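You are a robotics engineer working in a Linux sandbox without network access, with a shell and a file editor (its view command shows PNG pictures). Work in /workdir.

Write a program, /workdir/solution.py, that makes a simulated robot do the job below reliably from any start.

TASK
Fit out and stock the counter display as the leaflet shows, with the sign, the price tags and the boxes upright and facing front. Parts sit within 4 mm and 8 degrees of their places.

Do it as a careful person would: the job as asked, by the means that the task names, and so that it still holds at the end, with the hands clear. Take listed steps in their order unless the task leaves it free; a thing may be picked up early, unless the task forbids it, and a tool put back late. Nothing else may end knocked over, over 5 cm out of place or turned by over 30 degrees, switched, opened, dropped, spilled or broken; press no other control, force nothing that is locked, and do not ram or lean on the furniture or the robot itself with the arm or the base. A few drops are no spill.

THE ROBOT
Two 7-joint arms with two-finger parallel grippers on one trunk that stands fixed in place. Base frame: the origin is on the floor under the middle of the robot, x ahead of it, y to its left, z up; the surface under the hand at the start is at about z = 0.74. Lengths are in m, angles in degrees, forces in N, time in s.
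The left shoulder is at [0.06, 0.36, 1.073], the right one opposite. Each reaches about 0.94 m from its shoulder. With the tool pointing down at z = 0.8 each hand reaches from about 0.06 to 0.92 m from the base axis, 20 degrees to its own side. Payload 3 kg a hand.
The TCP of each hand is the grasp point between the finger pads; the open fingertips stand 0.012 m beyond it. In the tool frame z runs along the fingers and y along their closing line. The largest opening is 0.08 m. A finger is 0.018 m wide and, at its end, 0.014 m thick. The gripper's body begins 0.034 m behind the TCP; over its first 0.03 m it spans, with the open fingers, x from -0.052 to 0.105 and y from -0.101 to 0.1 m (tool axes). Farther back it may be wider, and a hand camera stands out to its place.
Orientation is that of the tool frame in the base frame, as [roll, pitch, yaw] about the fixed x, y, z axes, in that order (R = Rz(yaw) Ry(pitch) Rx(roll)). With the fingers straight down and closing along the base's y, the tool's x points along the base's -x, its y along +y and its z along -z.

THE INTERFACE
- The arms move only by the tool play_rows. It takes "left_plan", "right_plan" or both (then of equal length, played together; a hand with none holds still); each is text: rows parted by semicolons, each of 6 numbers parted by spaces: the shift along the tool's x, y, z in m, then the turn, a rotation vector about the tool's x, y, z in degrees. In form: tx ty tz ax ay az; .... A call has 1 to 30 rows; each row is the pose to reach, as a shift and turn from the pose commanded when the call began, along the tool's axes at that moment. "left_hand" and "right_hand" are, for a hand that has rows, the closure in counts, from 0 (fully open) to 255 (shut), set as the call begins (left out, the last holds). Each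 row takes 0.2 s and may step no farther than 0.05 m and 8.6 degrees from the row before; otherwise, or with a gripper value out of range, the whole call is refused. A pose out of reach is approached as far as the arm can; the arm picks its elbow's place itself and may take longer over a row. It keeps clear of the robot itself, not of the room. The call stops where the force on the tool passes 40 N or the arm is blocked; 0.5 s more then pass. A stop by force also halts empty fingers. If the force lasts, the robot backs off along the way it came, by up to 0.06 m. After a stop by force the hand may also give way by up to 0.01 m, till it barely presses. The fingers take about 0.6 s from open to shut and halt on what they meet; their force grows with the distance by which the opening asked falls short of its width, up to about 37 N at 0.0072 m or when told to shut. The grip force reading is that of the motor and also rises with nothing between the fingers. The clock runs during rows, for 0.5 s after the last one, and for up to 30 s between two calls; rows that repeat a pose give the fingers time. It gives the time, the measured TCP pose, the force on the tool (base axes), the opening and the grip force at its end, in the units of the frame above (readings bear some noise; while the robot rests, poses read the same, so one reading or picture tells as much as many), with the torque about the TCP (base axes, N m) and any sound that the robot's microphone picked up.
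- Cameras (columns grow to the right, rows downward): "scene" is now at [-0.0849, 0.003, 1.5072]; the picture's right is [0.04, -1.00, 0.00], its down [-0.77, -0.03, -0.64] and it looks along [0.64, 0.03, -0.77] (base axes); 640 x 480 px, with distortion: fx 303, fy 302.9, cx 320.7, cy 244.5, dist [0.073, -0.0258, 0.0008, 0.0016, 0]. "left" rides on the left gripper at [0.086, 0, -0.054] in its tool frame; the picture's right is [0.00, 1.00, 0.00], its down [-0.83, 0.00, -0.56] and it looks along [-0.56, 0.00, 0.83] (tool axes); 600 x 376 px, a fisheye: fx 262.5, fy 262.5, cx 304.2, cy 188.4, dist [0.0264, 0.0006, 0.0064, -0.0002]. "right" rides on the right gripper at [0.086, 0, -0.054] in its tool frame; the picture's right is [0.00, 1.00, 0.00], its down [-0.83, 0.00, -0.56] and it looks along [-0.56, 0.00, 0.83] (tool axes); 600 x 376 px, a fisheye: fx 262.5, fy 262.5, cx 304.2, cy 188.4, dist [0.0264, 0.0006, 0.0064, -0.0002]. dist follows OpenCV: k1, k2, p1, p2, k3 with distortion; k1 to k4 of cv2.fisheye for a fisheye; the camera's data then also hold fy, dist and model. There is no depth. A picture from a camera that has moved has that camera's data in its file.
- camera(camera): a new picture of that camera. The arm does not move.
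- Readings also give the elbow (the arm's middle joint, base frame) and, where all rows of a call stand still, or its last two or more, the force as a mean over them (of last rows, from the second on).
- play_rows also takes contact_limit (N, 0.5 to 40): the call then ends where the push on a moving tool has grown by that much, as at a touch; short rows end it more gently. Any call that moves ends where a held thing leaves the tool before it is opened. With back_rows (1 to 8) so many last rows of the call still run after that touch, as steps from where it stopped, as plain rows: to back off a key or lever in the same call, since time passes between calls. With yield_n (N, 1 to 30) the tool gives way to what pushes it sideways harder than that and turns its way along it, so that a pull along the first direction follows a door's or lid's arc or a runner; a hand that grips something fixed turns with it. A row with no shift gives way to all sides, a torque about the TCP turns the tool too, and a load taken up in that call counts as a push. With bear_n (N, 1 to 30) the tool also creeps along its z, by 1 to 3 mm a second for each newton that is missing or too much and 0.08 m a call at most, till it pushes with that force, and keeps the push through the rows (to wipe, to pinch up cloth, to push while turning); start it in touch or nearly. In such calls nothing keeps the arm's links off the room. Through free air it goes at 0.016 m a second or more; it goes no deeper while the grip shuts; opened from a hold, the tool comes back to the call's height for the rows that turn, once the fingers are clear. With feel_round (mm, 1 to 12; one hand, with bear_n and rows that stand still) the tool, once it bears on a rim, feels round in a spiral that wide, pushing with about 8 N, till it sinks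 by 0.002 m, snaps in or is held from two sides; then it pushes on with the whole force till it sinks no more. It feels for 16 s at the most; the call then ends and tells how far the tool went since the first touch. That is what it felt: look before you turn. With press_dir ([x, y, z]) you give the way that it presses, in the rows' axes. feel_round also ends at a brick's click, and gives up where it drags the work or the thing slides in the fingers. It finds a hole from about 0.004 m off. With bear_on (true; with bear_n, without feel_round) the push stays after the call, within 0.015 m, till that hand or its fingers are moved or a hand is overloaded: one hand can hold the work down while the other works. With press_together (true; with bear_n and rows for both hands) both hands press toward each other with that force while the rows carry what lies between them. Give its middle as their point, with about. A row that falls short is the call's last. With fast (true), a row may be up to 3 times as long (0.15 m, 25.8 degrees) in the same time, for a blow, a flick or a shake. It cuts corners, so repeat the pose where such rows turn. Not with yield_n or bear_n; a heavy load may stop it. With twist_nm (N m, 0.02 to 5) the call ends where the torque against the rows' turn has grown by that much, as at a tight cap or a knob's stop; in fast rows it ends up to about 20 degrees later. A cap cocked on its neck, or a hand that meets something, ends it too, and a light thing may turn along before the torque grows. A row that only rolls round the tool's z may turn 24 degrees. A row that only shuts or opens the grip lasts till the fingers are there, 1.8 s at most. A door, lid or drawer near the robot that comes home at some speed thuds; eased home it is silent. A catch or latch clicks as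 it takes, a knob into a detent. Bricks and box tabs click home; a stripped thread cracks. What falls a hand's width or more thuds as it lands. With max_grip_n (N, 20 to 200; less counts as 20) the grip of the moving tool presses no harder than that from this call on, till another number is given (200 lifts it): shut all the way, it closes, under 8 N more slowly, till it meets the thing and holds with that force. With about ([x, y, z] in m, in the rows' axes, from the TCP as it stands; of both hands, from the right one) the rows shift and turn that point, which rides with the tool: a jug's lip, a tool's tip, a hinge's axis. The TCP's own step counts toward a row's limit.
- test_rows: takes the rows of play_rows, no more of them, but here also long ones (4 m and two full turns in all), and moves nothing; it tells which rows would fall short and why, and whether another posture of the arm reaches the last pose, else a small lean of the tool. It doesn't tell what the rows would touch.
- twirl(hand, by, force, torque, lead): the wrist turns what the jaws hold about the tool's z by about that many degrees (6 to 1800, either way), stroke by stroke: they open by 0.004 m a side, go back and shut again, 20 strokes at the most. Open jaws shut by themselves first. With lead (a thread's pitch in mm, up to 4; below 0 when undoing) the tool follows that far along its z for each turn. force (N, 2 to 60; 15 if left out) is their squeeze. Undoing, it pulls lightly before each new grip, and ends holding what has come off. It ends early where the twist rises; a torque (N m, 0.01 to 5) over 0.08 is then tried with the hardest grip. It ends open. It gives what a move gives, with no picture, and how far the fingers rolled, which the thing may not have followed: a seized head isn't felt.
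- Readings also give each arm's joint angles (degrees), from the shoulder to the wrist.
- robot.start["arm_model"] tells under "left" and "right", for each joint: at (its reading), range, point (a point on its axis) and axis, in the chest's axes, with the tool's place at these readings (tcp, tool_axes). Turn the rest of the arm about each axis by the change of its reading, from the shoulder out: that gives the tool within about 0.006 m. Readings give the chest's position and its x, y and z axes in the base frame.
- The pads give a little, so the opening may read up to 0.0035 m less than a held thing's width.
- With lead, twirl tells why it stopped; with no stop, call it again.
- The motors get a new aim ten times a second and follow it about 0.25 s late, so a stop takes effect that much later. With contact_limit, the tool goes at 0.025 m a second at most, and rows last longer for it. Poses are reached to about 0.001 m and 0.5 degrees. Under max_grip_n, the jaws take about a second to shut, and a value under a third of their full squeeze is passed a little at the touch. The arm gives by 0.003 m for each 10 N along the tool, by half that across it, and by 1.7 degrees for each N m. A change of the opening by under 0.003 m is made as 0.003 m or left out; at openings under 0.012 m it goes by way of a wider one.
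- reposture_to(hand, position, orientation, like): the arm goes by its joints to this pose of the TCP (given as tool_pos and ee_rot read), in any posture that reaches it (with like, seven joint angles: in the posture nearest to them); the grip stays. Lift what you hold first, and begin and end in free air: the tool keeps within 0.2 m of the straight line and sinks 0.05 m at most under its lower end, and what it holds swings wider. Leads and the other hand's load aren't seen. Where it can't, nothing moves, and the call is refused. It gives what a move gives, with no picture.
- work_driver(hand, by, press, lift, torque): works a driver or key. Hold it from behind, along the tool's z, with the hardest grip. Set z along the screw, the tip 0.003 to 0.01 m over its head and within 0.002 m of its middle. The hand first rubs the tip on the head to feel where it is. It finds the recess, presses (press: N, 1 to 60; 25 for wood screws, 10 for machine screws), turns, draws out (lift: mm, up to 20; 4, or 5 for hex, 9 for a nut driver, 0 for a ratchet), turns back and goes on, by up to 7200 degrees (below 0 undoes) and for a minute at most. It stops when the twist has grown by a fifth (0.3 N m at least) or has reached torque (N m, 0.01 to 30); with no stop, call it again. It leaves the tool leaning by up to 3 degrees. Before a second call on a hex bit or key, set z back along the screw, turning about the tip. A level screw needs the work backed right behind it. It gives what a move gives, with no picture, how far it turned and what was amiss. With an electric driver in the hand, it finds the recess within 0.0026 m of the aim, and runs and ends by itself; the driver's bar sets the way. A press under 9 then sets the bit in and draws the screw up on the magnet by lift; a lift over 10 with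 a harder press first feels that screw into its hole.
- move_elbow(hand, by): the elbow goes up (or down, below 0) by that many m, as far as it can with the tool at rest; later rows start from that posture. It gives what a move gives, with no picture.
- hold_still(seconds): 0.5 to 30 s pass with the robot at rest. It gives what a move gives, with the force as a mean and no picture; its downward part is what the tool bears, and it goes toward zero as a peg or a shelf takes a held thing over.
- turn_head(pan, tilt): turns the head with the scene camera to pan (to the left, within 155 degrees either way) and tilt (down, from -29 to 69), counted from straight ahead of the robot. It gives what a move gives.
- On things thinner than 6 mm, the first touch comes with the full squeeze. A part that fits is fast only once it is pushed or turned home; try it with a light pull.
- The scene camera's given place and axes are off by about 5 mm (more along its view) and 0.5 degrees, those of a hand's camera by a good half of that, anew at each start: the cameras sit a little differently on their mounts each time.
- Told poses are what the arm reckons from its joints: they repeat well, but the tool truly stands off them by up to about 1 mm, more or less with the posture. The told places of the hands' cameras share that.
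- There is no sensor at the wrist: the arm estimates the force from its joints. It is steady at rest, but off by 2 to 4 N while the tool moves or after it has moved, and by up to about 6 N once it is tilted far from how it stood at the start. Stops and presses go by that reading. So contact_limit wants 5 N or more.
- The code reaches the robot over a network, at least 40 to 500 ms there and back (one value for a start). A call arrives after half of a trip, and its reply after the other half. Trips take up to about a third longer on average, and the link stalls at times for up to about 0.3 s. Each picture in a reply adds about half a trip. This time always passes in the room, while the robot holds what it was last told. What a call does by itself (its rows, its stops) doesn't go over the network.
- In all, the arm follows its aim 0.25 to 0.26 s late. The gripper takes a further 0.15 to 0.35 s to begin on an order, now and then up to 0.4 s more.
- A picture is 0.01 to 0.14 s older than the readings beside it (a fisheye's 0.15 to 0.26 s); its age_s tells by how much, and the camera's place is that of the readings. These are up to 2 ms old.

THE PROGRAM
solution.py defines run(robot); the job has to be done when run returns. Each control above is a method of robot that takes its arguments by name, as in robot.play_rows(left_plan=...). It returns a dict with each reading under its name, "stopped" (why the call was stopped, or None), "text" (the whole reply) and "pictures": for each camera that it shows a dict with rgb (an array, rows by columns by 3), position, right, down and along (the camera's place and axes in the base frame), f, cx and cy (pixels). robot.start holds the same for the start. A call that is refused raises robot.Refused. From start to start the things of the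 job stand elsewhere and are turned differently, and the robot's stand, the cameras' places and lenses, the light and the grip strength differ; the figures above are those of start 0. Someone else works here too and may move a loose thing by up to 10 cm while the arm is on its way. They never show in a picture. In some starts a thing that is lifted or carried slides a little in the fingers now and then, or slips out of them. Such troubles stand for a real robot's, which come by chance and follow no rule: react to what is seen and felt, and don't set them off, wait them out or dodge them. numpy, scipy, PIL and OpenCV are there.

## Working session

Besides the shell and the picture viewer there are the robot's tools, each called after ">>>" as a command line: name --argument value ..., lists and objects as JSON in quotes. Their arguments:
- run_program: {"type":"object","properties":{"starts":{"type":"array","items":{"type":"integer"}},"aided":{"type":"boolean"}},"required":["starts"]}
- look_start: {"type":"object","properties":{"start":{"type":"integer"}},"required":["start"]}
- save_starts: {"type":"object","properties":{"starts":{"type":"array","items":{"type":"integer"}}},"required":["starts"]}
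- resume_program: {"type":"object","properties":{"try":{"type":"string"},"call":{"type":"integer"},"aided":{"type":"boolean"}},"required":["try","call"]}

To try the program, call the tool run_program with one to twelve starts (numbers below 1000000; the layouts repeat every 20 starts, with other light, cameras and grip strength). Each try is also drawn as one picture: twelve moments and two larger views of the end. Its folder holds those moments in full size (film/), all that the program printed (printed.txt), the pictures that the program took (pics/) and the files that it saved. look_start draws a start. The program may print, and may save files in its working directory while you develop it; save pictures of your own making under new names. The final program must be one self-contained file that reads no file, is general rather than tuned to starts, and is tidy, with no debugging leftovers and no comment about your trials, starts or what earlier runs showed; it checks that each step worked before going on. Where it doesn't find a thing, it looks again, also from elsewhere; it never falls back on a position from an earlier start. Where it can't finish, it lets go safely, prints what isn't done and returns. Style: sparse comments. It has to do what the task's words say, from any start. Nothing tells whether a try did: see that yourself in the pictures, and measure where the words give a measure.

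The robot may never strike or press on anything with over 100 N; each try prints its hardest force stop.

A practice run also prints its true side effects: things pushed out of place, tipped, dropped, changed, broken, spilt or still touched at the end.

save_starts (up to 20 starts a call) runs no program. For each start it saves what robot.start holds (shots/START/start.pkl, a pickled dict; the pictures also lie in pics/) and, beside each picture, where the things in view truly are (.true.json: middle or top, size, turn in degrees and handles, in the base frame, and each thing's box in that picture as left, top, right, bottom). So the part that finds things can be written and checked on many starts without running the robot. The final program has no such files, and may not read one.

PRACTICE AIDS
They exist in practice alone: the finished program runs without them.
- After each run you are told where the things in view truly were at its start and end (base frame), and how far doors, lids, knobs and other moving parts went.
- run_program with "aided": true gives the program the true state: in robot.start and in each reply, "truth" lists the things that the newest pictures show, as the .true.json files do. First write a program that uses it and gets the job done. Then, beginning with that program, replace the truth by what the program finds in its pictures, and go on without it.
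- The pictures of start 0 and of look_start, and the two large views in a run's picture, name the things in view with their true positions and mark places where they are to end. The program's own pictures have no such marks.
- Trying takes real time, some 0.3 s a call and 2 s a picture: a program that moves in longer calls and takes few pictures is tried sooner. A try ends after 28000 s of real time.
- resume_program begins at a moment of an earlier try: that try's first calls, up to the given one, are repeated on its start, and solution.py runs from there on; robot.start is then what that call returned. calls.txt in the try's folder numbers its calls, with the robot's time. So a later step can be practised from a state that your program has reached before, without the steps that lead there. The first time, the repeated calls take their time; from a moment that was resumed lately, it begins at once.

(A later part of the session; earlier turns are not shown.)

```bash
cd /workdir && grep FINAL runs/050_*/log.txt | cut -c1-260; python3 dev/anom.py '050_*' | grep -v ' scan ' | grep -v 'down p' | cut -c1-220
```

```text
runs/050_start220/log.txt:FINAL 2 unseen; top box, front [2.3 -0.9 0.2]; sign [0.9 1.7 1.1]
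runs/050_start221/log.txt:FINAL 2 unseen; red tag [-0.6 -0.9 -0.8]; silver roll, top [-1.1 -0.1 -0.8]
runs/050_start222/log.txt:FINAL 2 unseen; sign [1.5 -1.2 1.1]; red tag [0.1 -1.6 -0.7]
runs/050_start223/log.txt:FINAL 2 unseen; silver roll, back [-1.7 0.7 0.4]; red tag [-1.3 -0.9 -0.6]
runs/050_start224/log.txt:FINAL 2 unseen; top box, front [0.9 1.8 0.2]; top box, back [1.3 1.3 0.2]
runs/050_start225/log.txt:FINAL 2 unseen; red roll, front [-1.3 -1.6 0.2]; red tag [-1.4 -1.0 -0.8]
runs/050_start226/log.txt:FINAL 2 unseen; top box, back [3.0 0.9 0.1]; sign [1.3 -2.3 1.0]
runs/050_start227/log.txt:FINAL 2 unseen; red tag [1.1 -1.6 -0.6]; sign [1.4 -0.3 1.2]
runs/050_start228/log.txt:FINAL 2 unseen; red tag [-1.6 -1.1 -0.9]; red roll, front [0.7 -1.9 0.1]
runs/050_start229/log.txt:FINAL 2 unseen; box, back [1.3 -0.8 0.2]; red roll, front [-1.3 -0.7 0.3]
runs/050_start234/log.txt:FINAL 2 unseen; top box, back [1.0 1.9 0.2]; upper divider [-0.8 -1.0 0.7]
runs/050_start239/log.txt:FINAL 2 unseen; top box, front [-1.1 1.6 0.2]; red roll, top [-1.6 -0.5 -0.7]
== 050_start220
sign: l c1.1 s-23 cam-1 ln0 rl0 rel[0 0] t=219
  note p31 #143 off [0.5 3.8 0.7 -0.0 0.0 0.0] true[-0.9 2.5 1.1] y-0 t2
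white tag: l c1.0 s-0 cam-1 ln0 rl0 rel[0 -0] t=454
  note p49 #251 off [-2.4 1.5 -0.1 0.0 0.0 -0.1] true[-3.4 1.9 -0.7] y-0 t0
red tag: r c1.5 s-4 cam+1 ln-0 rl0 rel[0 0] t=529
green roll, back: l c14.9 s58 cam+1 ln18 rl-0 rel[2 3] t=950
  sight p92 #463 sup0.39/237 [1.1 0.6 -0.2 -0.2]
red roll, front: r c3.9 s-55 cam-1 ln-0 rl4 rel[-8 10] t=1288
  sight p117 #588 sup0.39/127 [1.6 0.8 -0.5 -0.1]
silver roll, back: l c6.3 s-68 cam-1 ln2 rl34 rel[-9 10] t=1352
  slide p123 #623 m0.85 [-0.5 0.8 4.3]
  watch p123 #623 op45.6 F[-1.1 1.3 -1.1] true[0.8 1.0 0.9] y-1 t109 d[0.2 -0.1 -5.9 -0.0 -4.3 0.0]
silver roll, top: l c3.4 s-22 cam-1 ln0 rl17 rel[-5 7] t=1579
  slide p141 #709 m0.88 [-0.5 1.7 3.3]
  sight p141 #709 sup0.34/205 [2.8 0.5 -0.0 0.1]
FINAL 2 unseen; top box, front [2.3 -0.9 0.2]; sign [0.9 1.7 1.1]
== 050_start221
upper divider: r c1.4 s-4 cam+1 ln-0 rl0 rel[-0 0] t=80
  sight p18 #72 sup0.39/600 [-0.0 1.0 0.3 -0.0]
  shown p19 #86 sup0.96 [0.3 0.0 2.2 0.0 -8.8 0.0] e1.00 true[-0.0 -0.9 -1.3] y1 t9 th-0 n75
  watch p21 #91 op3.6 F[0.0 -1.0 -0.2] true[1.8 0.3 -1.1] y0 t0 d[0.8 0.1 2.2 -0.0 -8.8 0.0]
  watch p22 #97 op3.6 F[-0.7 -0.1 0.7] true[1.7 -0.3 -1.1] y-0 t0 d[0.7 0.1 2.2 0.0 -8.8 0.1]
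green tag: r c1.0 s1 cam+1 ln-0 rl0 rel[0 0] t=388
  pre p42 #210 sup0.81 [0.3 -0.6 -0.0 0.0 -0.0 2.9] e0.92 true[-1.3 -1.1 0.0] y-2 t0
silver roll, back: r c9.0 s-66 cam-1 ln1 rl33 rel[-9 10] t=1077
  note p124 #607 PUSH left 2.4032147417144265
silver roll, top: l c3.3 s-23 cam-1 ln0 rl16 rel[-5 7] t=1335
FINAL 2 unseen; red tag [-0.6 -0.9 -0.8]; silver roll, top [-1.1 -0.1 -0.8]
== 050_start222
upper divider: l c1.6 s-0 cam-1 ln0 rl0 rel[0 0] t=93
green tag: l c2.9 s14 cam-1 ln-12 rl0 rel[0 0] t=399
white tag: l c1.6 s2 cam-1 ln0 rl0 rel[0 0] t=462
red tag: r c4.2 s4 cam+1 ln-0 rl0 rel[0 -0] t=526
top box, front: l c4.7 s-86 cam-1 ln0 rl0 rel[0 22] t=802
  note p81 #389 ORIENT (0, 0) [0 -1 0 0 -4 -3 0 0]
  note p87 #417 off [-1.5 2.9 0.6 -0.0 0.1 -0.2] true[-1.7 3.0 0.2] y-1 t0
  note p87 #417 STRAIGHTEN [0.0 -2.9 -0.0 0.0 0.0 0.2]
silver roll, top: l c3.3 s-22 cam-1 ln0 rl15 rel[-6 6] t=1423
FINAL 2 unseen; sign [1.5 -1.2 1.1]; red tag [0.1 -1.6 -0.7]
== 050_start223
red tag: r c1.3 s1 cam+1 ln-0 rl0 rel[-0 -0] t=447
silver roll, top: l c3.4 s-37 cam-1 ln-0 rl16 rel[-5 8] t=1221
FINAL 2 unseen; silver roll, back [-1.7 0.7 0.4]; red tag [-1.3 -0.9 -0.6]
== 050_start224
upper divider: r c1.0 s-4 cam+1 ln-0 rl0 rel[0 0] t=96
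white tag: l c1.0 s4 cam-1 ln0 rl0 rel[-0 -0] t=435
red tag: r c4.1 s7 cam+1 ln-0 rl0 rel[0 0] t=512
top box, front: l c4.3 s-27 cam-1 ln0 rl0 rel[0 22] t=786
  note p77 #396 ORIENT (0, 0) [1 -1 0 0 -3 -3 0 0]
silver roll, back: l c9.3 s-70 cam-1 ln-1 rl33 rel[-9 11] t=1155
  slide p117 #588 m0.78 [-0.5 0.3 4.5]
  watch p117 #588 op45.5 F[0.6 -0.3 -2.9] true[0.2 0.3 -0.2] y0 t109 d[0.2 0.1 -5.8 0.0 -4.5 -0.1]
silver roll, top: l c3.7 s-23 cam-1 ln0 rl14 rel[-5 7] t=1378
  post p136 #688 sup0.74 [-0.2 2.8 0.0 -0.0 -0.0 -0.1] e0.73 true[-0.8 -3.4 0.3] y-0 t35
FINAL 2 unseen; top box, front [0.9 1.8 0.2]; top box, back [1.3 1.3 0.2]
== 050_start225
upper divider: r c1.2 s4 cam-1 ln0 rl0 rel[0 0] t=79
top box, front: l c6.5 s-26 cam-1 ln0 rl0 rel[0 22] t=694
  note p77 #383 ORIENT (0, 0) [1 -1 0 0 -3 -3 0 0]
silver roll, front: l c3.5 s-50 cam-1 ln0 rl5 rel[-6 6] t=1149
  post p125 #628 sup0.53 [-0.5 -2.2 -0.0 0.0 0.0 0.3] e0.68 true[0.3 3.3 0.3] y-0 t34
silver roll, top: l c3.2 s-23 cam-1 ln-0 rl14 rel[-5 6] t=1272
FINAL 2 unseen; red roll, front [-1.3 -1.6 0.2]; red tag [-1.4 -1.0 -0.8]
== 050_start226
sign: l c1.4 s-22 cam-1 ln0 rl0 rel[0 0] t=212
  note p31 #145 off [2.0 -4.1 -0.0 0.0 -0.0 0.0] true[0.2 -1.3 1.0] y0 t2
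top box, back: l c1.6 s-31 cam-1 ln0 rl0 rel[0 -0] t=627
  watch p75 #364 op44.9 F[1.6 1.3 -1.1] true[-0.2 0.5 3.2] y0 t0 d[-0.1 0.0 -2.5 -0.0 1.3 0.0]
silver roll, top: l c4.1 s-24 cam-1 ln0 rl15 rel[-5 7] t=1187
  note p139 #662 STRAIGHTEN [0.0 -0.7 -0.0 0.0 0.0 -0.6]
FINAL 2 unseen; top box, back [3.0 0.9 0.1]; sign [1.3 -2.3 1.0]
== 050_start227
red tag: l c6.1 s25 cam-1 ln-29 rl0 rel[-11 1] t=472
box, back: l c3.1 s-38 cam-1 ln0 rl0 rel[0 0] t=623
  note p62 #332 ORIENT (0, 0) [0 -1 0 0 -4 -4 0 0]
silver roll, top: l c3.8 s-23 cam-1 ln0 rl19 rel[-5 9] t=1631
  again p157 #805 sup0.52 [0.2 -0.0 -0.3 0.0 -0.1 -0.3] e0.83 true[-0.9 31.8 -33.5] y1 t104
FINAL 2 unseen; red tag [1.1 -1.6 -0.6]; sign [1.4 -0.3 1.2]
== 050_start228
white tag: l c1.0 s2 cam-1 ln0 rl0 rel[0 -0] t=474
box, back: l c3.1 s-37 cam-1 ln-0 rl0 rel[0 0] t=633
  note p58 #310 ORIENT (0, 0) [1 -1 0 0 -3 -3 0 0]
silver roll, top: l c3.4 s-27 cam-1 ln0 rl19 rel[-1 10] t=1604
FINAL 2 unseen; red tag [-1.6 -1.1 -0.9]; red roll, front [0.7 -1.9 0.1]
== 050_start229
upper divider: l c1.4 s-1 cam+1 ln-0 rl0 rel[0 0] t=80
green tag: r c1.2 s1 cam+1 ln-0 rl0 rel[0 -0] t=347
red tag: l c2.3 s9 cam-1 ln-7 rl0 rel[0 -0] t=475
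top box, front: l c5.5 s-85 cam-1 ln8 rl0 rel[0 19] t=698
  note p78 #378 ORIENT (0, 0) [0 -1 0 0 -4 -3 0 0]
silver roll, top: l c3.5 s-34 cam-1 ln-1 rl15 rel[-6 6] t=1252
FINAL 2 unseen; box, back [1.3 -0.8 0.2]; red roll, front [-1.3 -0.7 0.3]
== 050_start234
sign: r c8.1 s89 cam+1 ln-36 rl0 rel[0 0] t=214
  note p31 #147 off [0.6 -2.6 3.6 2.0 -0.1 -0.2] true[1.9 -2.7 1.1] y-0 t2
sign: r c8.1 s89 cam+1 ln-38 rl0 rel[-0 -0] t=315
white tag: l c1.1 s3 cam-1 ln0 rl0 rel[0 0] t=543
silver roll, top: l c3.2 s-23 cam-1 ln0 rl15 rel[-5 8] t=1441
FINAL 2 unseen; top box, back [1.0 1.9 0.2]; upper divider [-0.8 -1.0 0.7]
== 050_start239
upper divider: l c1.0 s-8 cam+1 ln-0 rl0 rel[-0 0] t=91
  sight p17 #59 sup0.34/486 [-0.3 0.2 0.8 -0.0]
sign: l c16.6 s-89 cam-1 ln57 rl0 rel[0 0] t=246
  watch p28 #125 op2.7 F[-0.7 -0.2 0.6] true[-2.7 -1.6 -3.6] y-0 t0 d[1.4 -0.1 2.8 -0.1 -0.0 0.0]
  watch p29 #131 op2.7 F[-1.3 0.4 1.1] true[-3.2 -2.0 -4.2] y-0 t0 d[1.6 -0.2 3.1 -0.1 -0.0 -0.1]
  shown p30 #144 sup0.99 [-2.9 0.1 -2.5 0.0 0.3 0.0] e0.97 true[-0.9 0.8 -0.3] y0 t57 th-0 n162
  note p35 #172 off [0.8 2.5 1.2 -0.0 0.3 0.2] true[0.4 0.2 1.1] y-0 t1
white tag: l c1.1 s-1 cam-1 ln0 rl0 rel[-0 0] t=574
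silver roll, top: l c2.9 s-24 cam-1 ln-1 rl15 rel[-4 7] t=1585
  note p141 #699 off [1.1 3.5 0.3 0.0 -0.6 -1.6] true[0.5 2.7 0.2] y-1 t0
  note p141 #699 STRAIGHTEN [0.0 -3.6 -0.0 0.0 0.0 1.6]
FINAL 2 unseen; top box, front [-1.1 1.6 0.2]; red roll, top [-1.6 -0.5 -0.7]
```

>>> run_program --starts '[230,231,232,233,235,236,237,238,240,247,248,254]' --aided true

```text
start 230: the program ran to its end; ended at 1538 s after 721 calls; force stops 0; side effects: none; picture: runs/051_start230/film.png
truly, at the start (base frame, m): counter display middle [0.613, 0.019, 0.797], turned -93.0 degrees; white price tag middle [0.327, -0.029, 0.779], turned -90.0 degrees; red price tag middle [0.329, 0.191, 0.779], turned -90.0 degrees; yellow price tag middle [0.327, -0.139, 0.779], turned -90.0 degrees; green price tag middle [0.328, 0.081, 0.779], turned -90.0 degrees; shelf divider middle [0.387, 0.201, 0.784], turned -90.0 degrees; shelf divider middle [0.385, -0.149, 0.784], turned -90.0 degrees; header sign middle [0.386, 0.026, 0.825], turned -90.0 degrees; mini cling film roll middle [0.4, 0.379, 0.767], turned 0.0 degrees; mini cling film roll middle [0.403, 0.467, 0.767], turned -4.0 degrees; mini cling film roll middle [0.407, 0.555, 0.767], turned -1.0 degrees; mini cling film box middle [0.624, 0.351, 0.766], turned -1.0 degrees; mini cling film box middle [0.627, 0.426, 0.766], turned -3.0 degrees; mini cling film box middle [0.63, 0.501, 0.766], turned -2.0 degrees; mini cling film box middle [0.632, 0.576, 0.766], turned -4.0 degrees; snack bag roll middle [0.5, -0.33, 0.767], turned -177.0 degrees
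truly, at the end (base frame, m): counter display middle [0.613, 0.019, 0.797], turned -93.0 degrees; white price tag middle [0.472, 0.138, 0.777], turned -92.0 degrees; red price tag middle [0.461, -0.086, 0.777], turned -93.0 degrees; yellow price tag middle [0.62, 0.132, 0.838], turned -93.0 degrees; green price tag middle [0.609, -0.093, 0.838], turned -93.0 degrees; shelf divider middle [0.54, 0.023, 0.798], turned -3.0 degrees; shelf divider middle [0.688, 0.015, 0.859], turned 177.0 degrees; header sign middle [0.76, 0.011, 0.9], turned -93.0 degrees; mini cling film roll middle [0.577, 0.136, 0.787], turned 87.0 degrees; mini cling film roll middle [0.545, 0.135, 0.821], turned 87.0 degrees; mini cling film roll middle [0.513, 0.137, 0.787], turned -93.0 degrees; mini cling film box middle [0.724, 0.125, 0.892], turned -93.0 degrees; mini cling film box middle [0.663, 0.128, 0.892], turned -92.0 degrees; mini cling film box middle [0.662, 0.129, 0.847], turned -92.0 degrees; snack bag roll middle [0.566, -0.091, 0.787], turned -93.0 degrees; snack bag roll middle [0.534, -0.09, 0.82], turned -93.0 degrees
The display is fitted out and stocked.

start 231: the program ran to its end; ended at 1384 s after 687 calls; force stops 0; side effects: none; picture: runs/051_start231/film.png
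truly, at the start (base frame, m): counter display middle [0.632, 0.096, 0.797], turned -91.0 degrees; white price tag middle [0.373, 0.02, 0.779], turned -90.0 degrees; red price tag middle [0.373, 0.24, 0.779], turned -90.0 degrees; yellow price tag middle [0.373, -0.09, 0.779], turned -90.0 degrees; green price tag middle [0.373, 0.13, 0.779], turned -90.0 degrees; shelf divider middle [0.431, 0.25, 0.784], turned -90.0 degrees; shelf divider middle [0.431, -0.1, 0.784], turned -90.0 degrees; header sign middle [0.431, 0.075, 0.825], turned -90.0 degrees; mini cling film roll middle [0.469, 0.413, 0.767], turned 1.0 degrees; mini cling film roll middle [0.471, 0.501, 0.767], turned -3.0 degrees; mini cling film roll middle [0.473, 0.589, 0.767], turned 0.0 degrees; mini cling film box middle [0.693, 0.387, 0.766], turned 0.0 degrees; mini cling film box middle [0.695, 0.462, 0.766], turned -2.0 degrees; mini cling film box middle [0.697, 0.537, 0.766], turned -1.0 degrees; mini cling film box middle [0.698, 0.612, 0.766], turned -3.0 degrees; snack bag roll middle [0.464, -0.256, 0.767], turned -178.0 degrees
truly, at the end (base frame, m): counter display middle [0.632, 0.096, 0.797], turned -91.0 degrees; white price tag middle [0.488, 0.211, 0.777], turned -91.0 degrees; red price tag middle [0.483, -0.013, 0.777], turned -91.0 degrees; yellow price tag middle [0.636, 0.209, 0.838], turned -91.0 degrees; green price tag middle [0.631, -0.016, 0.838], turned -91.0 degrees; shelf divider middle [0.558, 0.097, 0.798], turned -1.0 degrees; shelf divider middle [0.706, 0.095, 0.859], turned 179.0 degrees; header sign middle [0.779, 0.092, 0.9], turned -91.0 degrees; mini cling film roll middle [0.561, 0.21, 0.821], turned -91.0 degrees; mini cling film roll middle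 [0.592, 0.209, 0.787], turned -91.0 degrees; mini cling film roll middle [0.529, 0.211, 0.787], turned -91.0 degrees; mini cling film box middle [0.678, 0.208, 0.892], turned -91.0 degrees; mini cling film box middle [0.678, 0.207, 0.847], turned -91.0 degrees; mini cling film box middle [0.739, 0.204, 0.892], turned -91.0 degrees; mini cling film box middle [0.74, 0.205, 0.847], turned -91.0 degrees; snack bag roll middle [0.588, -0.016, 0.787], turned -91.0 degrees
The display is fitted out and stocked.

start 232: the program ran to its end; ended at 1509 s after 745 calls; force stops 0; side effects: none; picture: runs/051_start232/film.png
truly, at the start (base frame, m): counter display middle [0.65, 0.175, 0.797], turned -87.0 degrees; white price tag middle [0.358, 0.076, 0.779], turned -90.0 degrees; red price tag middle [0.359, 0.296, 0.779], turned -90.0 degrees; yellow price tag middle [0.358, -0.034, 0.779], turned -90.0 degrees; green price tag middle [0.358, 0.186, 0.779], turned -90.0 degrees; shelf divider middle [0.417, 0.305, 0.784], turned -90.0 degrees; shelf divider middle [0.416, -0.045, 0.784], turned -90.0 degrees; header sign middle [0.416, 0.13, 0.825], turned -90.0 degrees; mini cling film roll middle [0.473, 0.517, 0.767], turned 5.0 degrees; mini cling film roll middle [0.468, 0.605, 0.767], turned 1.0 degrees; mini cling film roll middle [0.464, 0.693, 0.767], turned 4.0 degrees; mini cling film box middle [0.699, 0.508, 0.766], turned 4.0 degrees; mini cling film box middle [0.695, 0.583, 0.766], turned 2.0 degrees; mini cling film box middle [0.691, 0.658, 0.766], turned 3.0 degrees; mini cling film box middle [0.687, 0.733, 0.766], turned 1.0 degrees; snack bag roll middle [0.583, -0.156, 0.767], turned -178.0 degrees
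truly, at the end (base frame, m): counter display middle [0.65, 0.175, 0.797], turned -87.0 degrees; white price tag middle [0.497, 0.28, 0.777], turned -86.0 degrees; red price tag middle [0.51, 0.054, 0.777], turned -87.0 degrees; yellow price tag middle [0.645, 0.288, 0.838], turned -87.0 degrees; green price tag middle [0.658, 0.062, 0.838], turned -87.0 degrees; shelf divider middle [0.724, 0.179, 0.859], turned -177.0 degrees; shelf divider middle [0.577, 0.171, 0.798], turned -177.0 degrees; header sign middle [0.797, 0.183, 0.9], turned -87.0 degrees; mini cling film roll middle [0.57, 0.284, 0.82], turned -87.0 degrees; mini cling film roll middle [0.538, 0.282, 0.787], turned -87.0 degrees; mini cling film roll middle [0.602, 0.285, 0.787], turned -87.0 degrees; mini cling film box middle [0.686, 0.29, 0.892], turned -87.0 degrees; mini cling film box middle [0.686, 0.289, 0.847], turned -87.0 degrees; mini cling film box middle [0.748, 0.292, 0.892], turned -87.0 degrees; snack bag roll middle [0.583, 0.058, 0.82], turned -87.0 degrees; snack bag roll middle [0.551, 0.056, 0.787], turned -87.0 degrees
upper divider: stopped in row 8 (left hand): the held thing left the tool; the commanded pose is now the measured one
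The display is fitted out and stocked.

start 233: the program ran to its end; ended at 1455 s after 692 calls; force stops 0; side effects: none; picture: runs/051_start233/film.png
truly, at the start (base frame, m): counter display middle [0.599, 0.038, 0.797], turned -87.0 degrees; white price tag middle [0.298, -0.023, 0.779], turned -90.0 degrees; red price tag middle [0.297, 0.197, 0.779], turned -90.0 degrees; yellow price tag middle [0.298, -0.133, 0.779], turned -90.0 degrees; green price tag middle [0.297, 0.087, 0.779], turned -90.0 degrees; shelf divider middle [0.355, 0.207, 0.784], turned -90.0 degrees; shelf divider middle [0.356, -0.143, 0.784], turned -90.0 degrees; header sign middle [0.356, 0.032, 0.825], turned -90.0 degrees; mini cling film roll middle [0.408, 0.356, 0.767], turned 1.0 degrees; mini cling film roll middle [0.409, 0.444, 0.767], turned -3.0 degrees; mini cling film roll middle [0.41, 0.532, 0.767], turned 0.0 degrees; mini cling film box middle [0.633, 0.333, 0.766], turned 0.0 degrees; mini cling film box middle [0.634, 0.408, 0.766], turned -2.0 degrees; mini cling film box middle [0.635, 0.483, 0.766], turned 0.0 degrees; mini cling film box middle [0.635, 0.558, 0.766], turned -2.0 degrees; snack bag roll middle [0.445, -0.329, 0.767], turned -175.0 degrees
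truly, at the end (base frame, m): counter display middle [0.599, 0.038, 0.797], turned -87.0 degrees; white price tag middle [0.448, 0.142, 0.777], turned -87.0 degrees; red price tag middle [0.459, -0.082, 0.777], turned -87.0 degrees; yellow price tag middle [0.595, 0.151, 0.838], turned -87.0 degrees; green price tag middle [0.607, -0.074, 0.838], turned -87.0 degrees; shelf divider middle [0.526, 0.034, 0.798], turned 3.0 degrees; shelf divider middle [0.674, 0.042, 0.859], turned -177.0 degrees; header sign middle [0.746, 0.045, 0.9], turned -87.0 degrees; mini cling film roll middle [0.489, 0.147, 0.787], turned 93.0 degrees; mini cling film roll middle [0.52, 0.147, 0.82], turned 93.0 degrees; mini cling film roll middle [0.552, 0.148, 0.787], turned -87.0 degrees; mini cling film box middle [0.638, 0.153, 0.892], turned -87.0 degrees; mini cling film box middle [0.637, 0.153, 0.847], turned -87.0 degrees; mini cling film box middle [0.699, 0.154, 0.892], turned -87.0 degrees; snack bag roll middle [0.563, -0.076, 0.787], turned -87.0 degrees; snack bag roll middle [0.5, -0.08, 0.787], turned 93.0 degrees
The display is fitted out and stocked.

start 235: the program ran to its end; ended at 1356 s after 700 calls; force stops 0; side effects: none; picture: runs/051_start235/film.png
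truly, at the start (base frame, m): counter display middle [0.587, 0.098, 0.797], turned -91.0 degrees; white price tag middle [0.314, 0.066, 0.779], turned -90.0 degrees; red price tag middle [0.316, 0.286, 0.779], turned -90.0 degrees; yellow price tag middle [0.314, -0.044, 0.779], turned -90.0 degrees; green price tag middle [0.315, 0.176, 0.779], turned -90.0 degrees; shelf divider middle [0.374, 0.296, 0.784], turned -90.0 degrees; shelf divider middle [0.372, -0.054, 0.784], turned -90.0 degrees; header sign middle [0.373, 0.121, 0.825], turned -90.0 degrees; mini cling film roll middle [0.424, 0.457, 0.767], turned 0.0 degrees; mini cling film roll middle [0.427, 0.545, 0.767], turned -4.0 degrees; mini cling film roll middle [0.43, 0.633, 0.767], turned -1.0 degrees; mini cling film box middle [0.648, 0.428, 0.766], turned -1.0 degrees; mini cling film box middle [0.651, 0.503, 0.766], turned -3.0 degrees; mini cling film box middle [0.654, 0.578, 0.766], turned -2.0 degrees; mini cling film box middle [0.656, 0.653, 0.766], turned -4.0 degrees; snack bag roll middle [0.41, -0.22, 0.767], turned -176.0 degrees
truly, at the end (base frame, m): counter display middle [0.587, 0.098, 0.797], turned -91.0 degrees; white price tag middle [0.443, 0.215, 0.777], turned -91.0 degrees; red price tag middle [0.438, -0.01, 0.777], turned -91.0 degrees; yellow price tag middle [0.591, 0.211, 0.838], turned -91.0 degrees; green price tag middle [0.586, -0.014, 0.838], turned -91.0 degrees; shelf divider middle [0.514, 0.1, 0.798], turned -1.0 degrees; shelf divider middle [0.661, 0.097, 0.859], turned 179.0 degrees; header sign middle [0.734, 0.094, 0.9], turned -91.0 degrees; mini cling film roll middle [0.516, 0.214, 0.82], turned 89.0 degrees; mini cling film roll middle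 [0.484, 0.213, 0.787], turned -91.0 degrees; mini cling film roll middle [0.548, 0.211, 0.787], turned -91.0 degrees; mini cling film box middle [0.634, 0.21, 0.892], turned -91.0 degrees; mini cling film box middle [0.633, 0.209, 0.847], turned -91.0 degrees; mini cling film box middle [0.694, 0.209, 0.892], turned -91.0 degrees; mini cling film box middle [0.695, 0.208, 0.847], turned -91.0 degrees; snack bag roll middle [0.511, -0.013, 0.82], turned -91.0 degrees
The display is fitted out and stocked.

start 236: the program ran to its end; ended at 1334 s after 673 calls; force stops 0; side effects: none; picture: runs/051_start236/film.png
truly, at the start (base frame, m): counter display middle [0.635, 0.084, 0.797], turned -92.0 degrees; white price tag middle [0.354, 0.019, 0.779], turned -88.0 degrees; red price tag middle [0.347, 0.239, 0.779], turned -88.0 degrees; yellow price tag middle [0.357, -0.091, 0.779], turned -88.0 degrees; green price tag middle [0.35, 0.129, 0.779], turned -88.0 degrees; shelf divider middle [0.404, 0.251, 0.784], turned -88.0 degrees; shelf divider middle [0.415, -0.099, 0.784], turned -88.0 degrees; header sign middle [0.41, 0.076, 0.825], turned -88.0 degrees; mini cling film roll middle [0.465, 0.418, 0.767], turned 1.0 degrees; mini cling film roll middle [0.467, 0.506, 0.767], turned -3.0 degrees; mini cling film roll middle [0.469, 0.594, 0.767], turned 0.0 degrees; mini cling film box middle [0.689, 0.392, 0.766], turned 0.0 degrees; mini cling film box middle [0.691, 0.467, 0.766], turned -2.0 degrees; mini cling film box middle [0.693, 0.542, 0.766], turned -1.0 degrees; mini cling film box middle [0.695, 0.617, 0.766], turned -3.0 degrees; snack bag roll middle [0.478, -0.269, 0.767], turned -177.0 degrees
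truly, at the end (base frame, m): counter display middle [0.635, 0.084, 0.797], turned -92.0 degrees; white price tag middle [0.493, 0.203, 0.777], turned -92.0 degrees; red price tag middle [0.484, -0.023, 0.777], turned -92.0 degrees; yellow price tag middle [0.641, 0.196, 0.838], turned -92.0 degrees; green price tag middle [0.632, -0.029, 0.838], turned -93.0 degrees; shelf divider middle [0.562, 0.087, 0.798], turned -2.0 degrees; shelf divider middle [0.709, 0.081, 0.859], turned 178.0 degrees; header sign middle [0.782, 0.077, 0.9], turned -92.0 degrees; mini cling film roll middle [0.566, 0.199, 0.821], turned -92.0 degrees; mini cling film roll middle [0.534, 0.2, 0.787], turned -92.0 degrees; mini cling film roll middle [0.598, 0.199, 0.787], turned -92.0 degrees; mini cling film box middle [0.684, 0.195, 0.892], turned -92.0 degrees; mini cling film box middle [0.684, 0.194, 0.847], turned -92.0 degrees; mini cling film box middle [0.745, 0.192, 0.892], turned -92.0 degrees; mini cling film box middle [0.744, 0.192, 0.847], turned -92.0 degrees; snack bag roll middle [0.588, -0.026, 0.787], turned -92.0 degrees
The display is fitted out and stocked.

start 237: the program ran to its end; ended at 1437 s after 691 calls; force stops 0; side effects: none; picture: runs/051_start237/film.png
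truly, at the start (base frame, m): counter display middle [0.59, 0.028, 0.797], turned -93.0 degrees; white price tag middle [0.311, -0.03, 0.779], turned -90.0 degrees; red price tag middle [0.312, 0.19, 0.779], turned -90.0 degrees; yellow price tag middle [0.31, -0.14, 0.779], turned -90.0 degrees; green price tag middle [0.311, 0.08, 0.779], turned -90.0 degrees; shelf divider middle [0.37, 0.2, 0.784], turned -90.0 degrees; shelf divider middle [0.368, -0.15, 0.784], turned -90.0 degrees; header sign middle [0.369, 0.025, 0.825], turned -90.0 degrees; mini cling film roll middle [0.422, 0.351, 0.767], turned 5.0 degrees; mini cling film roll middle [0.417, 0.439, 0.767], turned 1.0 degrees; mini cling film roll middle [0.412, 0.527, 0.767], turned 4.0 degrees; mini cling film box middle [0.648, 0.343, 0.766], turned 4.0 degrees; mini cling film box middle [0.643, 0.418, 0.766], turned 2.0 degrees; mini cling film box middle [0.639, 0.493, 0.766], turned 4.0 degrees; mini cling film box middle [0.635, 0.568, 0.766], turned 2.0 degrees; snack bag roll middle [0.463, -0.305, 0.767], turned 178.0 degrees
truly, at the end (base frame, m): counter display middle [0.59, 0.028, 0.797], turned -93.0 degrees; white price tag middle [0.449, 0.146, 0.777], turned -92.0 degrees; red price tag middle [0.438, -0.078, 0.777], turned -92.0 degrees; yellow price tag middle [0.597, 0.14, 0.838], turned -93.0 degrees; green price tag middle [0.586, -0.085, 0.838], turned -93.0 degrees; shelf divider middle [0.516, 0.031, 0.798], turned -2.0 degrees; shelf divider middle [0.664, 0.024, 0.859], turned 177.0 degrees; header sign middle [0.736, 0.02, 0.9], turned -93.0 degrees; mini cling film roll middle [0.49, 0.145, 0.787], turned 87.0 degrees; mini cling film roll middle [0.554, 0.144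, 0.787], turned 87.0 degrees; mini cling film roll middle [0.522, 0.144, 0.82], turned -93.0 degrees; mini cling film box middle [0.638, 0.137, 0.892], turned -93.0 degrees; mini cling film box middle [0.637, 0.136, 0.847], turned -93.0 degrees; mini cling film box middle [0.699, 0.135, 0.892], turned -93.0 degrees; snack bag roll middle [0.543, -0.083, 0.787], turned -93.0 degrees; snack bag roll middle [0.479, -0.08, 0.787], turned 87.0 degrees
The display is fitted out and stocked.

start 238: the program ran to its end; ended at 1374 s after 718 calls; force stops 0; side effects: none; picture: runs/051_start238/film.png
truly, at the start (base frame, m): counter display middle [0.591, 0.157, 0.797], turned -93.0 degrees; white price tag middle [0.323, 0.12, 0.779], turned -90.0 degrees; red price tag middle [0.323, 0.34, 0.779], turned -90.0 degrees; yellow price tag middle [0.323, 0.01, 0.779], turned -90.0 degrees; green price tag middle [0.323, 0.23, 0.779], turned -90.0 degrees; shelf divider middle [0.381, 0.35, 0.784], turned -90.0 degrees; shelf divider middle [0.381, 0.0, 0.784], turned -90.0 degrees; header sign middle [0.381, 0.175, 0.825], turned -90.0 degrees; mini cling film roll middle [0.425, 0.507, 0.767], turned 6.0 degrees; mini cling film roll middle [0.419, 0.595, 0.767], turned 2.0 degrees; mini cling film roll middle [0.412, 0.683, 0.767], turned 5.0 degrees; mini cling film box middle [0.651, 0.504, 0.766], turned 5.0 degrees; mini cling film box middle [0.646, 0.578, 0.766], turned 3.0 degrees; mini cling film box middle [0.64, 0.653, 0.766], turned 5.0 degrees; mini cling film box middle [0.634, 0.728, 0.766], turned 3.0 degrees; snack bag roll middle [0.462, -0.16, 0.767], turned 178.0 degrees
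truly, at the end (base frame, m): counter display middle [0.592, 0.156, 0.797], turned -92.0 degrees; white price tag middle [0.45, 0.275, 0.777], turned -92.0 degrees; red price tag middle [0.441, 0.051, 0.777], turned -92.0 degrees; yellow price tag middle [0.598, 0.269, 0.838], turned -92.0 degrees; green price tag middle [0.589, 0.044, 0.838], turned -92.0 degrees; shelf divider middle [0.519, 0.159, 0.798], turned -2.0 degrees; shelf divider middle [0.666, 0.154, 0.859], turned 177.0 degrees; header sign middle [0.739, 0.15, 0.9], turned -92.0 degrees; mini cling film roll middle [0.523, 0.272, 0.82], turned 88.0 degrees; mini cling film roll middle [0.491, 0.274, 0.787], turned 88.0 degrees; mini cling film roll middle [0.555, 0.271, 0.787], turned -92.0 degrees; mini cling film box middle [0.702, 0.263, 0.892], turned -92.0 degrees; mini cling film box middle [0.641, 0.268, 0.892], turned -92.0 degrees; mini cling film box middle [0.64, 0.267, 0.847], turned -92.0 degrees; snack bag roll middle [0.546, 0.045, 0.787], turned -92.0 degrees; snack bag roll middle [0.514, 0.048, 0.82], turned 88.0 degrees
The display is fitted out and stocked.

start 240: the program ran to its end; ended at 1514 s after 723 calls; force stops 0; side effects: none; picture: runs/051_start240/film.png
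truly, at the start (base frame, m): counter display middle [0.699, -0.027, 0.797], turned 1.0 degrees; white price tag middle [0.353, -0.029, 0.779], turned -93.0 degrees; red price tag middle [0.366, 0.19, 0.779], turned -93.0 degrees; yellow price tag middle [0.347, -0.139, 0.779], turned -93.0 degrees; green price tag middle [0.359, 0.08, 0.779], turned -93.0 degrees; shelf divider middle [0.424, 0.197, 0.784], turned -93.0 degrees; shelf divider middle [0.404, -0.153, 0.784], turned -93.0 degrees; header sign middle [0.414, 0.022, 0.825], turned -93.0 degrees; mini cling film roll middle [0.412, 0.369, 0.767], turned 2.0 degrees; mini cling film roll middle [0.413, 0.457, 0.767], turned -2.0 degrees; mini cling film roll middle [0.413, 0.545, 0.767], turned 1.0 degrees; mini cling film box middle [0.637, 0.348, 0.766], turned 1.0 degrees; mini cling film box middle [0.638, 0.423, 0.766], turned -1.0 degrees; mini cling film box middle [0.638, 0.498, 0.766], turned 0.0 degrees; mini cling film box middle [0.638, 0.573, 0.766], turned -2.0 degrees; snack bag roll middle [0.418, -0.309, 0.767], turned -177.0 degrees
truly, at the end (base frame, m): counter display middle [0.698, -0.026, 0.797], turned 1.0 degrees; white price tag middle [0.587, -0.174, 0.777], turned 1.0 degrees; red price tag middle [0.813, -0.17, 0.777], turned 1.0 degrees; yellow price tag middle [0.586, -0.026, 0.838], turned 1.0 degrees; green price tag middle [0.81, -0.022, 0.838], turned 0.0 degrees; shelf divider middle [0.699, -0.098, 0.798], turned 91.0 degrees; shelf divider middle [0.697, 0.048, 0.859], turned -89.0 degrees; header sign middle [0.697, 0.121, 0.9], turned 1.0 degrees; mini cling film roll middle [0.588, -0.069, 0.787], turned -179.0 degrees; mini cling film roll middle [0.588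, -0.133, 0.787], turned -179.0 degrees; mini cling film roll middle [0.59, -0.101, 0.821], turned 1.0 degrees; mini cling film box middle [0.584, 0.077, 0.847], turned 1.0 degrees; mini cling film box middle [0.586, 0.077, 0.892], turned 1.0 degrees; mini cling film box middle [0.585, 0.015, 0.892], turned 1.0 degrees; mini cling film box middle [0.586, 0.015, 0.847], turned 1.0 degrees; snack bag roll middle [0.811, -0.065, 0.787], turned 1.0 degrees
The display is fitted out and stocked.

start 247: the program ran to its end; ended at 1865 s after 788 calls; force stops 0; side effects: none; picture: runs/051_start247/film.png
truly, at the start (base frame, m): counter display middle [0.741, 0.135, 0.797], turned 2.0 degrees; white price tag middle [0.305, 0.071, 0.779], turned -89.0 degrees; red price tag middle [0.302, 0.291, 0.779], turned -89.0 degrees; yellow price tag middle [0.306, -0.039, 0.779], turned -89.0 degrees; green price tag middle [0.303, 0.181, 0.779], turned -89.0 degrees; shelf divider middle [0.36, 0.301, 0.784], turned -89.0 degrees; shelf divider middle [0.364, -0.049, 0.784], turned -89.0 degrees; header sign middle [0.362, 0.126, 0.825], turned -89.0 degrees; mini cling film roll middle [0.401, 0.457, 0.767], turned 1.0 degrees; mini cling film roll middle [0.403, 0.544, 0.767], turned -3.0 degrees; mini cling film roll middle [0.405, 0.632, 0.767], turned 0.0 degrees; mini cling film box middle [0.625, 0.431, 0.766], turned 0.0 degrees; mini cling film box middle [0.627, 0.506, 0.766], turned -2.0 degrees; mini cling film box middle [0.629, 0.581, 0.766], turned -1.0 degrees; mini cling film box middle [0.631, 0.656, 0.766], turned -3.0 degrees; snack bag roll middle [0.467, -0.212, 0.767], turned -177.0 degrees
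truly, at the end (base frame, m): counter display middle [0.74, 0.136, 0.797], turned 2.0 degrees; white price tag middle [0.632, -0.014, 0.777], turned 2.0 degrees; red price tag middle [0.857, -0.006, 0.777], turned 2.0 degrees; yellow price tag middle [0.628, 0.134, 0.838], turned 2.0 degrees; green price tag middle [0.852, 0.142, 0.838], turned 2.0 degrees; shelf divider middle [0.738, 0.211, 0.859], turned 92.0 degrees; shelf divider middle [0.742, 0.063, 0.798], turned -88.0 degrees; header sign middle [0.736, 0.283, 0.9], turned 2.0 degrees; mini cling film roll middle [0.627, 0.091, 0.787], turned -178.0 degrees; mini cling film roll middle [0.63, 0.059, 0.821], turned 2.0 degrees; mini cling film roll middle [0.631, 0.027, 0.787], turned 2.0 degrees; mini cling film box middle [0.623, 0.237, 0.847], turned 2.0 degrees; mini cling film box middle [0.624, 0.237, 0.892], turned 2.0 degrees; mini cling film box middle [0.627, 0.174, 0.892], turned 3.0 degrees; mini cling film box middle [0.627, 0.175, 0.847], turned 2.0 degrees; snack bag roll middle [0.854, 0.099, 0.787], turned -178.0 degrees
The display is fitted out and stocked.

start 248: the program ran to its end; ended at 1479 s after 715 calls; force stops 0; side effects: none; picture: runs/051_start248/film.png
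truly, at the start (base frame, m): counter display middle [0.723, 0.112, 0.797], turned -8.0 degrees; white price tag middle [0.355, 0.069, 0.779], turned -91.0 degrees; red price tag middle [0.358, 0.289, 0.779], turned -91.0 degrees; yellow price tag middle [0.353, -0.041, 0.779], turned -91.0 degrees; green price tag middle [0.356, 0.179, 0.779], turned -91.0 degrees; shelf divider middle [0.416, 0.298, 0.784], turned -91.0 degrees; shelf divider middle [0.411, -0.052, 0.784], turned -91.0 degrees; header sign middle [0.414, 0.123, 0.825], turned -91.0 degrees; mini cling film roll middle [0.43, 0.453, 0.767], turned 4.0 degrees; mini cling film roll middle [0.426, 0.54, 0.767], turned 0.0 degrees; mini cling film roll middle [0.422, 0.628, 0.767], turned 3.0 degrees; mini cling film box middle [0.655, 0.442, 0.766], turned 3.0 degrees; mini cling film box middle [0.652, 0.517, 0.766], turned 1.0 degrees; mini cling film box middle [0.649, 0.592, 0.766], turned 3.0 degrees; mini cling film box middle [0.645, 0.667, 0.766], turned 1.0 degrees; snack bag roll middle [0.416, -0.204, 0.767], turned -180.0 degrees
truly, at the end (base frame, m): counter display middle [0.723, 0.112, 0.797], turned -8.0 degrees; white price tag middle [0.59, -0.016, 0.777], turned -8.0 degrees; red price tag middle [0.813, -0.049, 0.777], turned -8.0 degrees; yellow price tag middle [0.612, 0.13, 0.838], turned -8.0 degrees; green price tag middle [0.834, 0.098, 0.838], turned -8.0 degrees; shelf divider middle [0.733, 0.186, 0.859], turned -98.0 degrees; shelf divider middle [0.712, 0.04, 0.798], turned -98.0 degrees; header sign middle [0.745, 0.26, 0.9], turned -8.0 degrees; mini cling film roll middle [0.606, 0.087, 0.787], turned 172.0 degrees; mini cling film roll middle [0.601,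 0.056, 0.821], turned -8.0 degrees; mini cling film roll middle [0.597, 0.024, 0.787], turned -8.0 degrees; mini cling film box middle [0.626, 0.233, 0.847], turned -8.0 degrees; mini cling film box middle [0.627, 0.231, 0.892], turned -8.0 degrees; mini cling film box middle [0.618, 0.171, 0.892], turned -8.0 degrees; mini cling film box middle [0.618, 0.171, 0.847], turned -8.0 degrees; snack bag roll middle [0.824, 0.023, 0.82], turned -8.0 degrees
The display is fitted out and stocked.

start 254: the program ran to its end; ended at 1425 s after 724 calls; force stops 0; side effects: none; picture: runs/051_start254/film.png
truly, at the start (base frame, m): counter display middle [0.69, 0.01, 0.797], turned -91.0 degrees; white price tag middle [0.431, -0.029, 0.779], turned -90.0 degrees; red price tag middle [0.431, 0.191, 0.779], turned -90.0 degrees; yellow price tag middle [0.431, -0.139, 0.779], turned -90.0 degrees; green price tag middle [0.431, 0.081, 0.779], turned -90.0 degrees; shelf divider middle [0.489, 0.202, 0.784], turned -90.0 degrees; shelf divider middle [0.489, -0.148, 0.784], turned -90.0 degrees; header sign middle [0.489, 0.027, 0.825], turned -90.0 degrees; mini cling film roll middle [0.515, 0.365, 0.767], turned 1.0 degrees; mini cling film roll middle [0.517, 0.453, 0.767], turned -3.0 degrees; mini cling film roll middle [0.518, 0.541, 0.767], turned 0.0 degrees; mini cling film box middle [0.74, 0.341, 0.766], turned 0.0 degrees; mini cling film box middle [0.741, 0.416, 0.766], turned -2.0 degrees; mini cling film box middle [0.742, 0.491, 0.766], turned 0.0 degrees; mini cling film box middle [0.744, 0.566, 0.766], turned -2.0 degrees; snack bag roll middle [0.528, -0.3, 0.767], turned -179.0 degrees
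truly, at the end (base frame, m): counter display middle [0.691, 0.01, 0.797], turned -91.0 degrees; white price tag middle [0.546, 0.125, 0.777], turned -91.0 degrees; red price tag middle [0.543, -0.1, 0.777], turned -91.0 degrees; yellow price tag middle [0.694, 0.123, 0.838], turned -91.0 degrees; green price tag middle [0.691, -0.103, 0.838], turned -90.0 degrees; shelf divider middle [0.765, 0.008, 0.859], turned -1.0 degrees; shelf divider middle [0.618, 0.011, 0.798], turned 179.0 degrees; header sign middle [0.838, 0.007, 0.9], turned -91.0 degrees; mini cling film roll middle [0.587, 0.125, 0.787], turned 89.0 degrees; mini cling film roll middle [0.619, 0.123, 0.82], turned -91.0 degrees; mini cling film roll middle [0.651, 0.123, 0.787], turned -91.0 degrees; mini cling film box middle [0.736, 0.121, 0.892], turned -90.0 degrees; mini cling film box middle [0.734, 0.121, 0.847], turned -91.0 degrees; mini cling film box middle [0.798, 0.121, 0.892], turned -90.0 degrees; snack bag roll middle [0.647, -0.103, 0.787], turned -91.0 degrees; snack bag roll middle [0.584, -0.101, 0.787], turned 89.0 degrees
The display is fitted out and stocked.
```

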